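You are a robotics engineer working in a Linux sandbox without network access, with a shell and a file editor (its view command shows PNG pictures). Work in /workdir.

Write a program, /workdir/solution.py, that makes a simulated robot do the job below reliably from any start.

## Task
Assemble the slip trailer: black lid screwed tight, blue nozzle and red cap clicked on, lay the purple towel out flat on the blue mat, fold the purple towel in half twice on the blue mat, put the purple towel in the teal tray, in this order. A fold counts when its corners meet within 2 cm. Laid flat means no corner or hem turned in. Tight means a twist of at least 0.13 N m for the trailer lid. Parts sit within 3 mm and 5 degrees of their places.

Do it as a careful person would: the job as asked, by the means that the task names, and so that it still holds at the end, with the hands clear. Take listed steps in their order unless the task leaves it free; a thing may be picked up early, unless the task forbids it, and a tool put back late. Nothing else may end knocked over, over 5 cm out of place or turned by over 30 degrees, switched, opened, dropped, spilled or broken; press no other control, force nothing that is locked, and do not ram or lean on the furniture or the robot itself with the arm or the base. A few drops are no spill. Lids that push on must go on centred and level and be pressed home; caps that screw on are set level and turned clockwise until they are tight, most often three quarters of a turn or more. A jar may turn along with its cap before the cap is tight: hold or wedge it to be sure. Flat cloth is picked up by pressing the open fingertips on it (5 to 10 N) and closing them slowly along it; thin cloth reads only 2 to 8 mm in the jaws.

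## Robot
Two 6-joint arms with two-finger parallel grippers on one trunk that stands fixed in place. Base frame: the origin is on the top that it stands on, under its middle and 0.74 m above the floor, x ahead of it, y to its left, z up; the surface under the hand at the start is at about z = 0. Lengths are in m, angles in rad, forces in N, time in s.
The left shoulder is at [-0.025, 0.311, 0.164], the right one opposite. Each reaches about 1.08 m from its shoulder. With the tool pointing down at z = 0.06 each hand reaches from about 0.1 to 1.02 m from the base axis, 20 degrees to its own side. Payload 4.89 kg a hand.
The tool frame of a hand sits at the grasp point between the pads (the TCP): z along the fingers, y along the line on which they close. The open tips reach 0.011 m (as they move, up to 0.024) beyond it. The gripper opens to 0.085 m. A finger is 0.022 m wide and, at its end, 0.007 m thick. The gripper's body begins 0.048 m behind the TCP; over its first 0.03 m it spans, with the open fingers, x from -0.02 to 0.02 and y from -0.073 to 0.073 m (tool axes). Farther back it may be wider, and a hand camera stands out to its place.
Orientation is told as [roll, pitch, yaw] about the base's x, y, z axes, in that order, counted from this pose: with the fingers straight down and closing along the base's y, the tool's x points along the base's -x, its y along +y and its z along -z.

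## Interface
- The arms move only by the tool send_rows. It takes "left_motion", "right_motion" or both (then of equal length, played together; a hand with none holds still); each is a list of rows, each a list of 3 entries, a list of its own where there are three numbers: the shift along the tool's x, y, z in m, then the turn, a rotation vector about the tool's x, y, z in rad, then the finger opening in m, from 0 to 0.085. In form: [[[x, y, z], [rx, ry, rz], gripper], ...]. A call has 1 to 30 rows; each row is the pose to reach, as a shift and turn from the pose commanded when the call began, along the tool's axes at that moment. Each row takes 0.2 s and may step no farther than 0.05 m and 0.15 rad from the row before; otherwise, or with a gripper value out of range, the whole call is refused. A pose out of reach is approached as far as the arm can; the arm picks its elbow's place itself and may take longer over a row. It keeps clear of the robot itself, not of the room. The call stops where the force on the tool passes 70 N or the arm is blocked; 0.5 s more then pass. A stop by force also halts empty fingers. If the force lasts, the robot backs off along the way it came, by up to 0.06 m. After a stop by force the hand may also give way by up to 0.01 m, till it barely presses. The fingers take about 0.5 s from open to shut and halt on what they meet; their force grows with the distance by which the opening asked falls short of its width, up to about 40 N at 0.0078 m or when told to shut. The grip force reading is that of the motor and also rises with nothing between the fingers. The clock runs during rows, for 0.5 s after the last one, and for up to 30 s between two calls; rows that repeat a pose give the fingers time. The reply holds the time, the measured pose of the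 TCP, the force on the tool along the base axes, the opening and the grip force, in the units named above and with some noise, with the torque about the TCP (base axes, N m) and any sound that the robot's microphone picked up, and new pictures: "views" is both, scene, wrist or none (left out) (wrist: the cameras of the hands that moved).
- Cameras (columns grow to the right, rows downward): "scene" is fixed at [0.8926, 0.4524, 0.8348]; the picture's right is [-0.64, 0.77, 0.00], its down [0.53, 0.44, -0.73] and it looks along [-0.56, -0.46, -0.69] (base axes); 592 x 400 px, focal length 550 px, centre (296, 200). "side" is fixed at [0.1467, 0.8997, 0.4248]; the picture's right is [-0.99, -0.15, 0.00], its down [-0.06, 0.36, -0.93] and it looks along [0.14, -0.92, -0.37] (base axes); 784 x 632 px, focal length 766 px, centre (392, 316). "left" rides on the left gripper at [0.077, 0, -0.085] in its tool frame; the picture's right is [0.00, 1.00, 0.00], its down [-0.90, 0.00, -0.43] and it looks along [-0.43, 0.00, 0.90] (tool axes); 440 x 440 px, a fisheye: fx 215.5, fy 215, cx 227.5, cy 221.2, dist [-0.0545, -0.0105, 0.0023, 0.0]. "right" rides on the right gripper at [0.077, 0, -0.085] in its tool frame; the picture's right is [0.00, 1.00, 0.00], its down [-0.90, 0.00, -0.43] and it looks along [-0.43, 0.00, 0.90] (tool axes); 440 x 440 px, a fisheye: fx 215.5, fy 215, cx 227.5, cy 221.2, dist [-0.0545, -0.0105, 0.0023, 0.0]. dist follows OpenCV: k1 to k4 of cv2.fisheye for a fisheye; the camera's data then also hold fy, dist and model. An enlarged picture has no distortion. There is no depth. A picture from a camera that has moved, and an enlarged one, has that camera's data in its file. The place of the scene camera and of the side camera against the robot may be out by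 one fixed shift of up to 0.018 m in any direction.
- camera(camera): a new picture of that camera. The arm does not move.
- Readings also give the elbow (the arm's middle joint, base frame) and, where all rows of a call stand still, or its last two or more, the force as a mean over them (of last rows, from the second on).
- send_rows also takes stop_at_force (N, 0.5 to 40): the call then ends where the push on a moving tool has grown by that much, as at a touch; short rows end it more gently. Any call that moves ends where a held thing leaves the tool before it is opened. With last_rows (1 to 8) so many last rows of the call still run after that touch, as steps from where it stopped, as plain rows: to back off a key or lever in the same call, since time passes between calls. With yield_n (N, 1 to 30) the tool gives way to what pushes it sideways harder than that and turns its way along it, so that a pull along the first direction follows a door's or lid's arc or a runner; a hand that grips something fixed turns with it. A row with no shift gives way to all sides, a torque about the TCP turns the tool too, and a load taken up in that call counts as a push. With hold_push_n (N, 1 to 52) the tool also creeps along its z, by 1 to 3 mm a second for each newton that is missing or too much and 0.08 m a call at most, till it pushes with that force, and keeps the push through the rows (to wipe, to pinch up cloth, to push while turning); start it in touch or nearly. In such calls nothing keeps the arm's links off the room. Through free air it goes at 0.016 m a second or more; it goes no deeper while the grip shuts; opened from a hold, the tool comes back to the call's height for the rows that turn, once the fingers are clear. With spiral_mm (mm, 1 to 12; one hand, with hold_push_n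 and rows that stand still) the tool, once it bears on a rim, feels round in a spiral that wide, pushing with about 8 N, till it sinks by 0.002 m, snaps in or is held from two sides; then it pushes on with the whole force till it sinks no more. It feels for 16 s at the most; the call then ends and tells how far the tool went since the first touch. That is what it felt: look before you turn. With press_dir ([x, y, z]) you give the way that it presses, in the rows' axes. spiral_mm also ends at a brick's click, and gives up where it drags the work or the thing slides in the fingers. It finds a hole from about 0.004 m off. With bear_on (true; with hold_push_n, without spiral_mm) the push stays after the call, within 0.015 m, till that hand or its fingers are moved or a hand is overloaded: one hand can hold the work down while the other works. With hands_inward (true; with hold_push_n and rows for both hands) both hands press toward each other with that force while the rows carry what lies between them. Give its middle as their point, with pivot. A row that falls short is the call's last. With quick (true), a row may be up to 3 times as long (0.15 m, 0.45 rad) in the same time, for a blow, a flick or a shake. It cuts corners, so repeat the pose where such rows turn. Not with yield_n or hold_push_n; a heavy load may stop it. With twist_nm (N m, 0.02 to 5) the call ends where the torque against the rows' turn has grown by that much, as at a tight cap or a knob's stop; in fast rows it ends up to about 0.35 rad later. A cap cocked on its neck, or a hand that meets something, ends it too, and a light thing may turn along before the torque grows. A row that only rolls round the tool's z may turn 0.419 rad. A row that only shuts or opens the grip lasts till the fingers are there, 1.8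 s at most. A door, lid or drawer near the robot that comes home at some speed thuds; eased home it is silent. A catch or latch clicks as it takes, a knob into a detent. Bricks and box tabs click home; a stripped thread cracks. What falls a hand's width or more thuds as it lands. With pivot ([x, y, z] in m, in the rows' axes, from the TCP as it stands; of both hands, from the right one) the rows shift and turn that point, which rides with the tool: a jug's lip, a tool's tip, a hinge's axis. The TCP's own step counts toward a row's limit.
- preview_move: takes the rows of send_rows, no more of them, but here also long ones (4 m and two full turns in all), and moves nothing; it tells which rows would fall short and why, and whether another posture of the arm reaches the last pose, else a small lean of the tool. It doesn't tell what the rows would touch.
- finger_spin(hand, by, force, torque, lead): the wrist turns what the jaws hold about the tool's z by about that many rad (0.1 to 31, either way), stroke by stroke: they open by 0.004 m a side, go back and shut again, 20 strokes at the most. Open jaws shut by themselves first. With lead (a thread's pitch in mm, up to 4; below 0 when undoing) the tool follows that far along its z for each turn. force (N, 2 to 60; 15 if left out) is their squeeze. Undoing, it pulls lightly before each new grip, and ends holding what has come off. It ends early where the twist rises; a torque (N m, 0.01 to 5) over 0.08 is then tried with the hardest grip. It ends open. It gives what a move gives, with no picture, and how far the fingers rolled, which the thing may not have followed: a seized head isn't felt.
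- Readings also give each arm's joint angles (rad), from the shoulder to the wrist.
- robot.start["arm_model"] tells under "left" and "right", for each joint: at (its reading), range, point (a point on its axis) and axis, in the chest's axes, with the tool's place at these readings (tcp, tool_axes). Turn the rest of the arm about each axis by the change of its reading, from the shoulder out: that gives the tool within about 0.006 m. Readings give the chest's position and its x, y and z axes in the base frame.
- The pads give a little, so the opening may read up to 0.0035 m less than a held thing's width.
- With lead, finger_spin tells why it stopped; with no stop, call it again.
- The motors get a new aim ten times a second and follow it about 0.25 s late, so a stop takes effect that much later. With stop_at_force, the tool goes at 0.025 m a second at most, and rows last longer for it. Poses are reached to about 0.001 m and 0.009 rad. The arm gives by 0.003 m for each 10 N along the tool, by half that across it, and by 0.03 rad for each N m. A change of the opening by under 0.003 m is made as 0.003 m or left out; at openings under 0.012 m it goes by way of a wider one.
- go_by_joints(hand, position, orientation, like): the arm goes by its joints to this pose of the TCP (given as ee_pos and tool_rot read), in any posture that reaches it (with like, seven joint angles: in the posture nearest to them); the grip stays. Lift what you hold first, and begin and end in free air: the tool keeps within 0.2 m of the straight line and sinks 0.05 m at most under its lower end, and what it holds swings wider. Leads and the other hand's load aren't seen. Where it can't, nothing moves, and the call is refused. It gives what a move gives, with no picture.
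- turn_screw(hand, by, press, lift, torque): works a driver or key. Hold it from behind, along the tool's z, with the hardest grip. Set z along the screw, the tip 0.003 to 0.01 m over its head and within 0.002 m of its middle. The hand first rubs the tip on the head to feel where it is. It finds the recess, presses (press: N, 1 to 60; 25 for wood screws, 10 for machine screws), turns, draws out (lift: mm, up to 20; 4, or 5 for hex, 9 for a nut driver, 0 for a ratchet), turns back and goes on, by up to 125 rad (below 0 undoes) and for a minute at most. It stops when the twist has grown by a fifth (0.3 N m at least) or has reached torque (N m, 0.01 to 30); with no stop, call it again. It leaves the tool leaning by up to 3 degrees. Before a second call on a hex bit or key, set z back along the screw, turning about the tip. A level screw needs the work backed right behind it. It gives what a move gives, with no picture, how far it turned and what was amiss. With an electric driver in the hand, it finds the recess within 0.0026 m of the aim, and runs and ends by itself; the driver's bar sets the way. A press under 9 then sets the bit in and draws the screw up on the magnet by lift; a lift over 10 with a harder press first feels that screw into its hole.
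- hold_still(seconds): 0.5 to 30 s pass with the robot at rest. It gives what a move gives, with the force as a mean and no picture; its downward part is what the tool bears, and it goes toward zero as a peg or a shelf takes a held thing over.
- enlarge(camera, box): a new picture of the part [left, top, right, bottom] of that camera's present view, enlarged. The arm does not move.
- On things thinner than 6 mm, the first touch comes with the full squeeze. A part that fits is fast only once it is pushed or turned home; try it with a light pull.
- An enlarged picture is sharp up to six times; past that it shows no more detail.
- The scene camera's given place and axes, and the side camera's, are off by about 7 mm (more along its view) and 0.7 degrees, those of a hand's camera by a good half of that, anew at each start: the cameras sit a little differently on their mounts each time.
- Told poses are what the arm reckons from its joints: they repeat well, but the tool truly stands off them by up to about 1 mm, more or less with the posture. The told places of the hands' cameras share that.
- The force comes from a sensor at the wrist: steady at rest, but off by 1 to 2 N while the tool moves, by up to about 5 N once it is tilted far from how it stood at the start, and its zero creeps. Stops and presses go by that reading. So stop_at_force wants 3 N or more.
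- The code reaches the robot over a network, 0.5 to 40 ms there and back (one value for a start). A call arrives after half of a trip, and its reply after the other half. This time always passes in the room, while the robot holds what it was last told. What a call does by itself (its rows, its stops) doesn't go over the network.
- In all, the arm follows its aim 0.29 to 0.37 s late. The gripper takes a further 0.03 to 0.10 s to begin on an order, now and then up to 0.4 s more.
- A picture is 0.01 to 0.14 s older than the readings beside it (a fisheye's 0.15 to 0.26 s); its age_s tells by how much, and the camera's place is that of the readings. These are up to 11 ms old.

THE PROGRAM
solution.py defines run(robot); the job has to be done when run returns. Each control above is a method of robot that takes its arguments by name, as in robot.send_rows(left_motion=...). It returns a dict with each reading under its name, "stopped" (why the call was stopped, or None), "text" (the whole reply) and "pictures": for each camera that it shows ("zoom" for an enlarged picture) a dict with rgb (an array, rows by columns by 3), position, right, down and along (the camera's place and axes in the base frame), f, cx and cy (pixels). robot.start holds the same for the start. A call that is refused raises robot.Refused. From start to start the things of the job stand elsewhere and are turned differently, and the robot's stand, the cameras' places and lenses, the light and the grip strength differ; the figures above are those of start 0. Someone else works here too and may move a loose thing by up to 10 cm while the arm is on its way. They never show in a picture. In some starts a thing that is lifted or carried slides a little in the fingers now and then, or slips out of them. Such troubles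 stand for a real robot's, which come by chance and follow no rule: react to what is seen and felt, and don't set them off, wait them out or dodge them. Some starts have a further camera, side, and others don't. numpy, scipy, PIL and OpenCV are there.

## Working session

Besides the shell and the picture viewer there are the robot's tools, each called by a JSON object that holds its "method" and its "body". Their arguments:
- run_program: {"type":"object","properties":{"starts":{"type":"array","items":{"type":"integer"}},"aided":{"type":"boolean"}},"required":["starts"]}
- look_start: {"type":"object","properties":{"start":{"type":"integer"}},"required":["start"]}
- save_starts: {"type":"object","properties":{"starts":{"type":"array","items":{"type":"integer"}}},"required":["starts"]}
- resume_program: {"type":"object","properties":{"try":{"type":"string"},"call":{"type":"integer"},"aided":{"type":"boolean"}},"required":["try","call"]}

Start 0 reads:
time: 0.0
left_ee_pos: [0.3882, -0.0047, 0.3631]
left_tool_rot: [0.002, 0.002, 0.0]
left_contact_force: [0.0, 0.0, 0.0]
left_torque: [0.0, 0.0, 0.0]
left_finger_gap: 0.0853
left_finger_force: 0.0
left_joint angles: [0.661, 0.068, 0.0, 1.459, 1.524, 1.571, 0.661]
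left_elbow: [0.078, 0.3971, 0.5879]
right_ee_pos: [0.4351, -0.4145, 0.3046]
right_tool_rot: [0.0, -0.004, 0.0]
right_contact_force: [0.0, 0.0, 0.0]
right_torque: [0.0, 0.0, 0.0]
right_finger_gap: 0.0853
right_finger_force: 0.1
right_joint angles: [-0.351, -0.34, 0.0, 1.958, 1.62, 1.569, -0.353]
right_elbow: [-0.071, -0.365, 0.5648]
chest position: [-0.0001, -0.0001, 0.1639]
chest axes: [[1.0, 0.0, 0.0], [0.0, 1.0, 0.0], [0.0, 0.0, 1.0]]
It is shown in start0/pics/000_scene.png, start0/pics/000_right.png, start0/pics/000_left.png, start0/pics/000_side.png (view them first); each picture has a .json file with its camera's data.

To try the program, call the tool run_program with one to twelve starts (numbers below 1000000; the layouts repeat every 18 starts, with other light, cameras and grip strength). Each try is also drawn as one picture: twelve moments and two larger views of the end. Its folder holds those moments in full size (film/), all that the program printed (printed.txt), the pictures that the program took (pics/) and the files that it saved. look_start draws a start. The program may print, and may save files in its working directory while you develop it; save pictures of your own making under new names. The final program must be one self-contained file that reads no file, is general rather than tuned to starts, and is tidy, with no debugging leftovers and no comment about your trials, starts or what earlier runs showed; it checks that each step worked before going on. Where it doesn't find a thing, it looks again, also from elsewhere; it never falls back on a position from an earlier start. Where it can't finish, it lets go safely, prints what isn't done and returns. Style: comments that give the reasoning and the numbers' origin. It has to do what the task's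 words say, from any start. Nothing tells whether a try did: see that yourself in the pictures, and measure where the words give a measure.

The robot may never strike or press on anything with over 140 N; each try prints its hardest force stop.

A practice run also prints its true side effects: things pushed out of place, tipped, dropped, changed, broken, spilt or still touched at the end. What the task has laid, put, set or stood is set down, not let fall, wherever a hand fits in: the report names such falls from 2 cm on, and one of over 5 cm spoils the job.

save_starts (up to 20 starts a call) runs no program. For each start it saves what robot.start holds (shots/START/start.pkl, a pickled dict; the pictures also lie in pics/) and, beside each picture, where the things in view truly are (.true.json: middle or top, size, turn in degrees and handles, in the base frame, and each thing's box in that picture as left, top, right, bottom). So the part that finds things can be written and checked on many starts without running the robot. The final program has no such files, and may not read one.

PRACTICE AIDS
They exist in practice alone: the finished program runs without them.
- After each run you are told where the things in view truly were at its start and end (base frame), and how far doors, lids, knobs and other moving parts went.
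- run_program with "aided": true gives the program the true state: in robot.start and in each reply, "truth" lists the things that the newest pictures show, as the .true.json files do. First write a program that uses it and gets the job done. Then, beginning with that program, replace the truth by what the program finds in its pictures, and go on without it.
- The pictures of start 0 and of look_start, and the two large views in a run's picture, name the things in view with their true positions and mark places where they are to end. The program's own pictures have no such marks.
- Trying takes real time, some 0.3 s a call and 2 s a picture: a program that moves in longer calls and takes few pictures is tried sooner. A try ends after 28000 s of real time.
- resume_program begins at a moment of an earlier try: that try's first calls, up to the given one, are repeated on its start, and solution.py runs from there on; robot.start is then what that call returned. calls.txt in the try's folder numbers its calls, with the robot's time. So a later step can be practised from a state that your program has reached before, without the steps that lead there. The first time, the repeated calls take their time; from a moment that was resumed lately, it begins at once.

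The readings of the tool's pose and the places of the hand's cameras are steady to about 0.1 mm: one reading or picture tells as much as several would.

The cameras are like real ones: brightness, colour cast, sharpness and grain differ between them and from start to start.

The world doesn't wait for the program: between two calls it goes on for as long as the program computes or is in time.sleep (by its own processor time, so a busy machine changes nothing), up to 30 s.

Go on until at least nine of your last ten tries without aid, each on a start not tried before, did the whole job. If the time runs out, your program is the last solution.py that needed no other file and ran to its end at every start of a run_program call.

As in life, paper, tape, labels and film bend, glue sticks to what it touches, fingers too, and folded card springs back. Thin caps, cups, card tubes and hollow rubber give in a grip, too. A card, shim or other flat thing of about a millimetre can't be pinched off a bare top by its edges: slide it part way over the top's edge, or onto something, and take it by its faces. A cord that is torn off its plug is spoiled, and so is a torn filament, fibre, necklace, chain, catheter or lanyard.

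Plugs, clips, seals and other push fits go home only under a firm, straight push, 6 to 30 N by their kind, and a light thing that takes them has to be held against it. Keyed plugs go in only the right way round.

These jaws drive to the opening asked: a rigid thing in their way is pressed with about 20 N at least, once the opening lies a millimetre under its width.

```bash
cd /workdir; ls -laR . | head -50; cat start0/pics/*.json; nproc; free -g; python3 --version; python3 -c "import cv2, scipy, numpy; print(cv2.__version__, scipy.__version__, numpy.__version__)"; pip list 2>/dev/null
```

```text
.:
total 16
drwxr-xr-x  4 agent agent 4096 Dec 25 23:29 .
drwxr-xr-x 22 root  root  4096 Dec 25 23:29 ..
drwxr-xr-x  2 agent agent 4096 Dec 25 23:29 pics
drwxr-xr-x  3 agent agent 4096 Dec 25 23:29 start0

./pics:
total 8
drwxr-xr-x 2 agent agent 4096 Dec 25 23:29 .
drwxr-xr-x 4 agent agent 4096 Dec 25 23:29 ..

./start0:
total 12
drwxr-xr-x 3 agent agent 4096 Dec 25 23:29 .
drwxr-xr-x 4 agent agent 4096 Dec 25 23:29 ..
drwxr-xr-x 2 agent agent 4096 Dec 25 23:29 pics

./start0/pics:
total 1488
drwxr-xr-x 2 agent agent   4096 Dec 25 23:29 .
drwxr-xr-x 3 agent agent   4096 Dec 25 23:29 ..
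-rw-r--r-- 1 agent agent    267 Jan  1  1970 000_left.json
-rw-r--r-- 1 agent agent 229437 Jan  1  1970 000_left.png
-rw-r--r-- 1 agent agent    270 Jan  1  1970 000_right.json
-rw-r--r-- 1 agent agent 277347 Jan  1  1970 000_right.png
-rw-r--r-- 1 agent agent    197 Jan  1  1970 000_scene.json
-rw-r--r-- 1 agent agent 325595 Jan  1  1970 000_scene.png
-rw-r--r-- 1 agent agent    199 Jan  1  1970 000_side.json
-rw-r--r-- 1 agent agent 656256 Jan  1  1970 000_side.png
{"position": [0.3116, -0.0057, 0.4476], "right": [0.0009, 1.0, 0.0007], "down": [0.9038, -0.001, 0.428], "along": [0.428, 0.0003, -0.9038], "f": 215.5, "cx": 227.5, "cy": 221.2, "fy": 215.0, "dist": [-0.0545, -0.0105, 0.0023, 0.0], "model": "fisheye", "age_s": 0.217}{"position": [0.3575, -0.4138, 0.3889], "right": [0.0004, 1.0, -0.001], "down": [0.9019, 0.0001, 0.4319], "along": [0.4319, -0.0011, -0.9019], "f": 215.5, "cx": 227.5, "cy": 221.2, "fy": 215.0, "dist": [-0.0545, -0.0105, 0.0023, 0.0], "model": "fisheye", "age_s": 0.232}{"position": [0.8926, 0.4524, 0.8348], "right": [-0.635, 0.7725, 0.0], "down": [0.5314, 0.4367, -0.7259], "along": [-0.5608, -0.4609, -0.6878], "f": 549.5, "cx": 296.0, "cy": 200.0, "age_s": 0.046}{"position": [0.1467, 0.8997, 0.4248], "right": [-0.9881, -0.1535, 0.0], "down": [-0.0562, 0.3614, -0.9307], "along": [0.1429, -0.9197, -0.3658], "f": 766.2, "cx": 392.0, "cy": 316.0, "age_s": 0.079}2
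               total        used        free      shared  buff/cache   available
Mem:               3           0           3           0           0           3
Swap:              0           0           0
Python 3.13.15
4.12.0 1.16.1 2.3.5
```

View /workdir/start0/pics/000_scene.png

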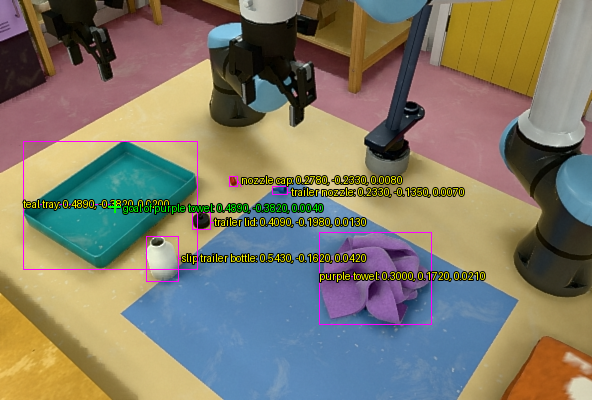

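View /workdir/start0/pics/000_side.png

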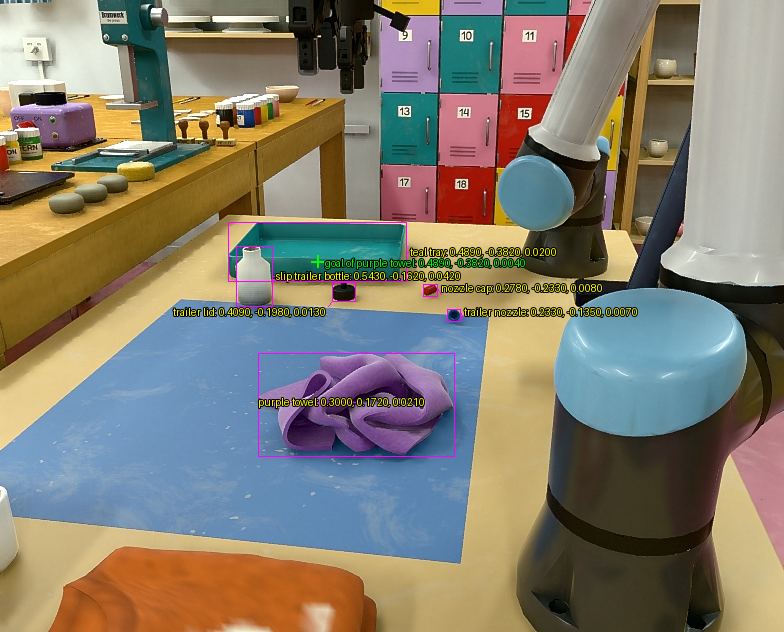

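View /workdir/start0/pics/000_left.png

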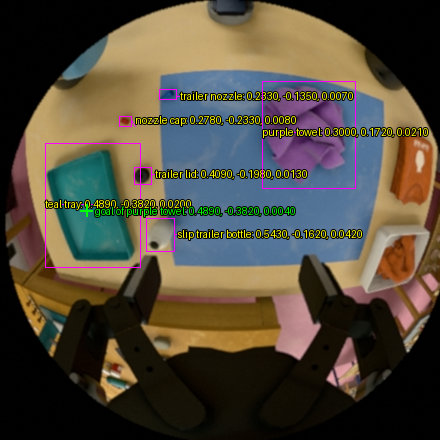

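View /workdir/start0/pics/000_right.png

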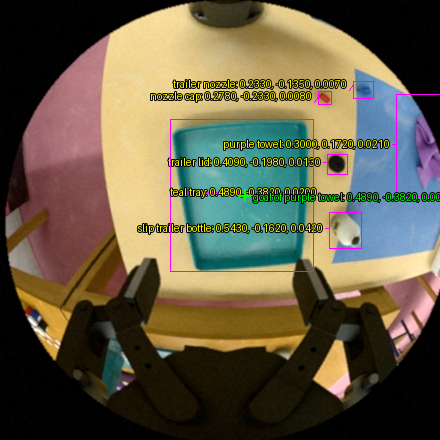

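{"method": "save_starts", "body": {"starts": [0,1,2,3,4,5,6,7,8,9,10,11,12,13,14,15,16,17]}}

```text
shots/0: start.pkl, pics/000_scene.true.json, pics/000_right.true.json, pics/000_left.true.json, pics/000_side.true.json
shots/1: start.pkl, pics/000_scene.true.json, pics/000_right.true.json, pics/000_left.true.json, pics/000_side.true.json
shots/2: start.pkl, pics/000_scene.true.json, pics/000_right.true.json, pics/000_left.true.json, pics/000_side.true.json
shots/3: start.pkl, pics/000_scene.true.json, pics/000_right.true.json, pics/000_left.true.json, pics/000_side.true.json
shots/4: start.pkl, pics/000_scene.true.json, pics/000_right.true.json, pics/000_left.true.json, pics/000_side.true.json
shots/5: start.pkl, pics/000_scene.true.json, pics/000_right.true.json, pics/000_left.true.json, pics/000_side.true.json
shots/6: start.pkl, pics/000_scene.true.json, pics/000_right.true.json, pics/000_left.true.json, pics/000_side.true.json
shots/7: start.pkl, pics/000_scene.true.json, pics/000_right.true.json, pics/000_left.true.json, pics/000_side.true.json
shots/8: start.pkl, pics/000_scene.true.json, pics/000_right.true.json, pics/000_left.true.json, pics/000_side.true.json
shots/9: start.pkl, pics/000_scene.true.json, pics/000_right.true.json, pics/000_left.true.json, pics/000_side.true.json
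shots/10: start.pkl, pics/000_scene.true.json, pics/000_right.true.json, pics/000_left.true.json, pics/000_side.true.json
shots/11: start.pkl, pics/000_scene.true.json, pics/000_right.true.json, pics/000_left.true.json, pics/000_side.true.json
shots/12: start.pkl, pics/000_scene.true.json, pics/000_right.true.json, pics/000_left.true.json, pics/000_side.true.json
shots/13: start.pkl, pics/000_scene.true.json, pics/000_right.true.json, pics/000_left.true.json, pics/000_side.true.json
shots/14: start.pkl, pics/000_scene.true.json, pics/000_right.true.json, pics/000_left.true.json, pics/000_side.true.json
shots/15: start.pkl, pics/000_scene.true.json, pics/000_right.true.json, pics/000_left.true.json, pics/000_side.true.json
shots/16: start.pkl, pics/000_scene.true.json, pics/000_right.true.json, pics/000_left.true.json, pics/000_side.true.json
shots/17: start.pkl, pics/000_scene.true.json, pics/000_right.true.json, pics/000_left.true.json, pics/000_side.true.json
```

```bash
cd /workdir; ls shots/0 shots/0/pics shots/1/pics; cat shots/0/pics/000_scene.true.json; echo; python3 -c "
import pickle,pprint
d=pickle.load(open('shots/0/start.pkl','rb'))
for k,v in d.items():
    if k=='pictures':
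        for c,p in v.items():
            print(c,{a:(b if a!='rgb' else b.shape) for a,b in p.items()})
    else: print(k, v)
"
```

```text
shots/0:
pics
start.pkl

shots/0/pics:
000_left.json
000_left.png
000_left.true.json
000_right.json
000_right.png
000_right.true.json
000_scene.json
000_scene.png
000_scene.true.json
000_side.json
000_side.png
000_side.true.json

shots/1/pics:
000_left.json
000_left.png
000_left.true.json
000_right.json
000_right.png
000_right.true.json
000_scene.json
000_scene.png
000_scene.true.json
000_side.json
000_side.png
000_side.true.json
{"time_s": 0.0, "things": [{"name": "slip trailer bottle", "centre": [0.543, -0.162, 0.042], "size": [0.052, 0.052, 0.084], "yaw": 14.0, "tilt": 0, "foot_top_z": [0.0, 0.084], "box": [146, 236, 178, 281]}, {"name": "trailer lid", "centre": [0.409, -0.198, 0.013], "size": [0.035, 0.035, 0.025], "yaw": -108.0, "tilt": 0, "foot_top_z": [0.0, 0.025], "box": [192, 212, 210, 229]}, {"name": "trailer nozzle", "centre": [0.233, -0.135, 0.007], "size": [0.018, 0.018, 0.034], "yaw": -75.0, "tilt": 107, "foot_top_z": [-0.007, 0.021], "box": [272, 186, 287, 194]}, {"name": "nozzle cap", "centre": [0.278, -0.233, 0.008], "size": [0.015, 0.015, 0.02], "yaw": 59.0, "tilt": 90, "foot_top_z": [0.0, 0.015], "box": [229, 176, 237, 186]}, {"name": "purple towel", "centre": [0.3, 0.172, 0.021], "corners": [[0.402, 0.115, 0.003], [0.369, 0.257, 0.012], [0.239, 0.245, 0.012], [0.239, 0.075, 0.003]], "top_z": 0.062, "own_corners": [[0.219, 0.154, 0.003], [0.323, 0.248, 0.004], [0.432, 0.155, 0.003], [0.239, 0.075, 0.003]], "lies_open": 0.29, "box": [319, 232, 431, 324]}, {"name": "blue mat", "top": [0.42, 0.125, 0.0], "size": [0.55, 0.48], "yaw": -90.0}, {"name": "teal tray", "top": [0.489, -0.382, 0.004], "size": [0.218, 0.278],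 "yaw": -85.0}, {"name": "teal tray", "centre": [0.489, -0.382, 0.02], "size": [0.29, 0.23, 0.04], "yaw": 5.0, "tilt": 0, "foot_top_z": [0.0, 0.04], "box": [23, 141, 197, 269]}]}
stopped None
text time: 0.0
left_ee_pos: [0.3882, -0.0047, 0.3631]
left_tool_rot: [0.002, 0.002, 0.0]
left_contact_force: [0.0, 0.0, 0.0]
left_torque: [0.0, 0.0, 0.0]
left_finger_gap: 0.0853
left_finger_force: 0.0
left_joint angles: [0.661, 0.068, 0.0, 1.459, 1.524, 1.571, 0.661]
left_elbow: [0.078, 0.3971, 0.5879]
right_ee_pos: [0.4351, -0.4145, 0.3046]
right_tool_rot: [0.0, -0.004, 0.0]
right_contact_force: [0.0, 0.0, 0.0]
right_torque: [0.0, 0.0, 0.0]
right_finger_gap: 0.0853
right_finger_force: 0.1
right_joint angles: [-0.351, -0.34, 0.0, 1.958, 1.62, 1.569, -0.353]
right_elbow: [-0.071, -0.365, 0.5648]
chest position: [-0.0001, -0.0001, 0.1639]
chest axes: [[1.0, 0.0, 0.0], [0.0, 1.0, 0.0], [0.0, 0.0, 1.0]]
time 0.0
left_ee_pos [0.3882, -0.0047, 0.3631]
left_tool_rot [0.002, 0.002, 0.0]
left_contact_force [0.0, 0.0, 0.0]
left_torque [0.0, 0.0, 0.0]
left_finger_gap 0.0853
left_finger_force 0.0
left_joint angles [0.661, 0.068, 0.0, 1.459, 1.524, 1.571, 0.661]
left_elbow [0.078, 0.3971, 0.5879]
right_ee_pos [0.4351, -0.4145, 0.3046]
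right_tool_rot [0.0, -0.004, 0.0]
right_contact_force [0.0, 0.0, 0.0]
right_torque [0.0, 0.0, 0.0]
right_finger_gap 0.0853
right_finger_force 0.1
right_joint angles [-0.351, -0.34, 0.0, 1.958, 1.62, 1.569, -0.353]
right_elbow [-0.071, -0.365, 0.5648]
chest position [-0.0001, -0.0001, 0.1639]
chest axes [[1.0, 0.0, 0.0], [0.0, 1.0, 0.0], [0.0, 0.0, 1.0]]
scene {'position': array([0.8926, 0.4524, 0.8348]), 'right': array([-0.635 ,  0.7725,  0.    ]), 'down': array([ 0.5314,  0.4367, -0.7259]), 'along': array([-0.5608, -0.4609, -0.6878]), 'f': 549.5, 'cx': 296.0, 'cy': 200.0, 'age_s': 0.046, 'rgb': (400, 592, 3)}
right {'position': array([ 0.3575, -0.4138,  0.3889]), 'right': array([ 4.e-04,  1.e+00, -1.e-03]), 'down': array([9.019e-01, 1.000e-04, 4.319e-01]), 'along': array([ 0.4319, -0.0011, -0.9019]), 'f': 215.5, 'cx': 227.5, 'cy': 221.2, 'fy': 215.0, 'dist': array([-0.0545, -0.0105,  0.0023,  0.    ]), 'model': 'fisheye', 'age_s': 0.232, 'rgb': (440, 440, 3)}
left {'position': array([ 0.3116, -0.0057,  0.4476]), 'right': array([9.e-04, 1.e+00, 7.e-04]), 'down': array([ 0.9038, -0.001 ,  0.428 ]), 'along': array([ 4.280e-01,  3.000e-04, -9.038e-01]), 'f': 215.5, 'cx': 227.5, 'cy': 221.2, 'fy': 215.0, 'dist': array([-0.0545, -0.0105,  0.0023,  0.    ]), 'model': 'fisheye', 'age_s': 0.217, 'rgb': (440, 440, 3)}
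side {'position': array([0.1467, 0.8997, 0.4248]), 'right': array([-0.9881, -0.1535,  0.    ]), 'down': array([-0.0562,  0.3614, -0.9307]), 'along': array([ 0.1429, -0.9197, -0.3658]), 'f': 766.2, 'cx': 392.0, 'cy': 316.0, 'age_s': 0.079, 'rgb': (632, 784, 3)}
arm_model {'left': {'at': [0.66078, 0.06772, 0.0, 1.45875, 1.52402, 1.57097, 0.66078], 'range': [[-2.96706, 2.96706], [-1.65806, 1.95477], [0.0, 0.0], [0.03491, 2.86234], [-1.15192, 4.76475], [-2.96706, 2.96706], [-3.05433, 3.05433]], 'point': [[0.06, 0.42, 0.0], [-0.0247, 0.311, 0.0], [-0.0247, 0.311, 0.0], [0.0784, 0.3968, 0.4241], [0.3876, 0.1565, 0.4414], [0.3097, 0.0562, 0.4414], [0.3884, -0.005, 0.3412]], 'axis': [[0.0, 0.0, -1.0], [0.6137, 0.7895, 0.0], [0.0, 0.0, 0.0], [0.6137, 0.7895, 0.0], [-0.6137, -0.7895, 0.0], [0.7895, -0.6137, -0.0025], [0.0018, -0.0017, 1.0]], 'slides': [False, False, False, False, False, False, False], 'tcp': [0.3882, -0.0047, 0.1991], 'tool_axes': [[-1.0, -0.0001, 0.0018], [-0.0001, 1.0, 0.0017], [-0.0018, 0.0017, -1.0]]}, 'right': {'at': [-0.35116, -0.34069, 0.0, 1.95826, 1.62001, 1.56975, -0.35186], 'range': [[-2.96706, 2.96706], [-1.65806, 1.95477], [0.0, 0.0], [0.03491, 2.86234], [-1.15192, 4.76475], [-2.96706, 2.96706], [-3.05433, 3.05433]], 'point': [[0.06, -0.42, 0.0], [0.1075, -0.2904, 0.0], [0.1075, -0.2904, 0.0], [-0.0709, -0.3646, 0.4006], [0.2968, -0.4993, 0.3823], [0.3404, -0.38, 0.3823], [0.4346, -0.4144, 0.2825]], 'axis': [[0.0, 0.0, 1.0], [0.344, 0.939, 0.0], [0.0, 0.0, 0.0], [0.344, 0.939, 0.0], [-0.344, -0.939, 0.0], [-0.939, 0.344, -0.0025], [0.0027, 0.0002, -1.0]], 'slides': [False, False, False, False, False, False, False], 'tcp': [0.435, -0.4144, 0.1405], 'tool_axes': [[-1.0, -0.0006, -0.0027], [-0.0006, 1.0, 0.0002], [0.0027, 0.0002, -1.0]]}}
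```

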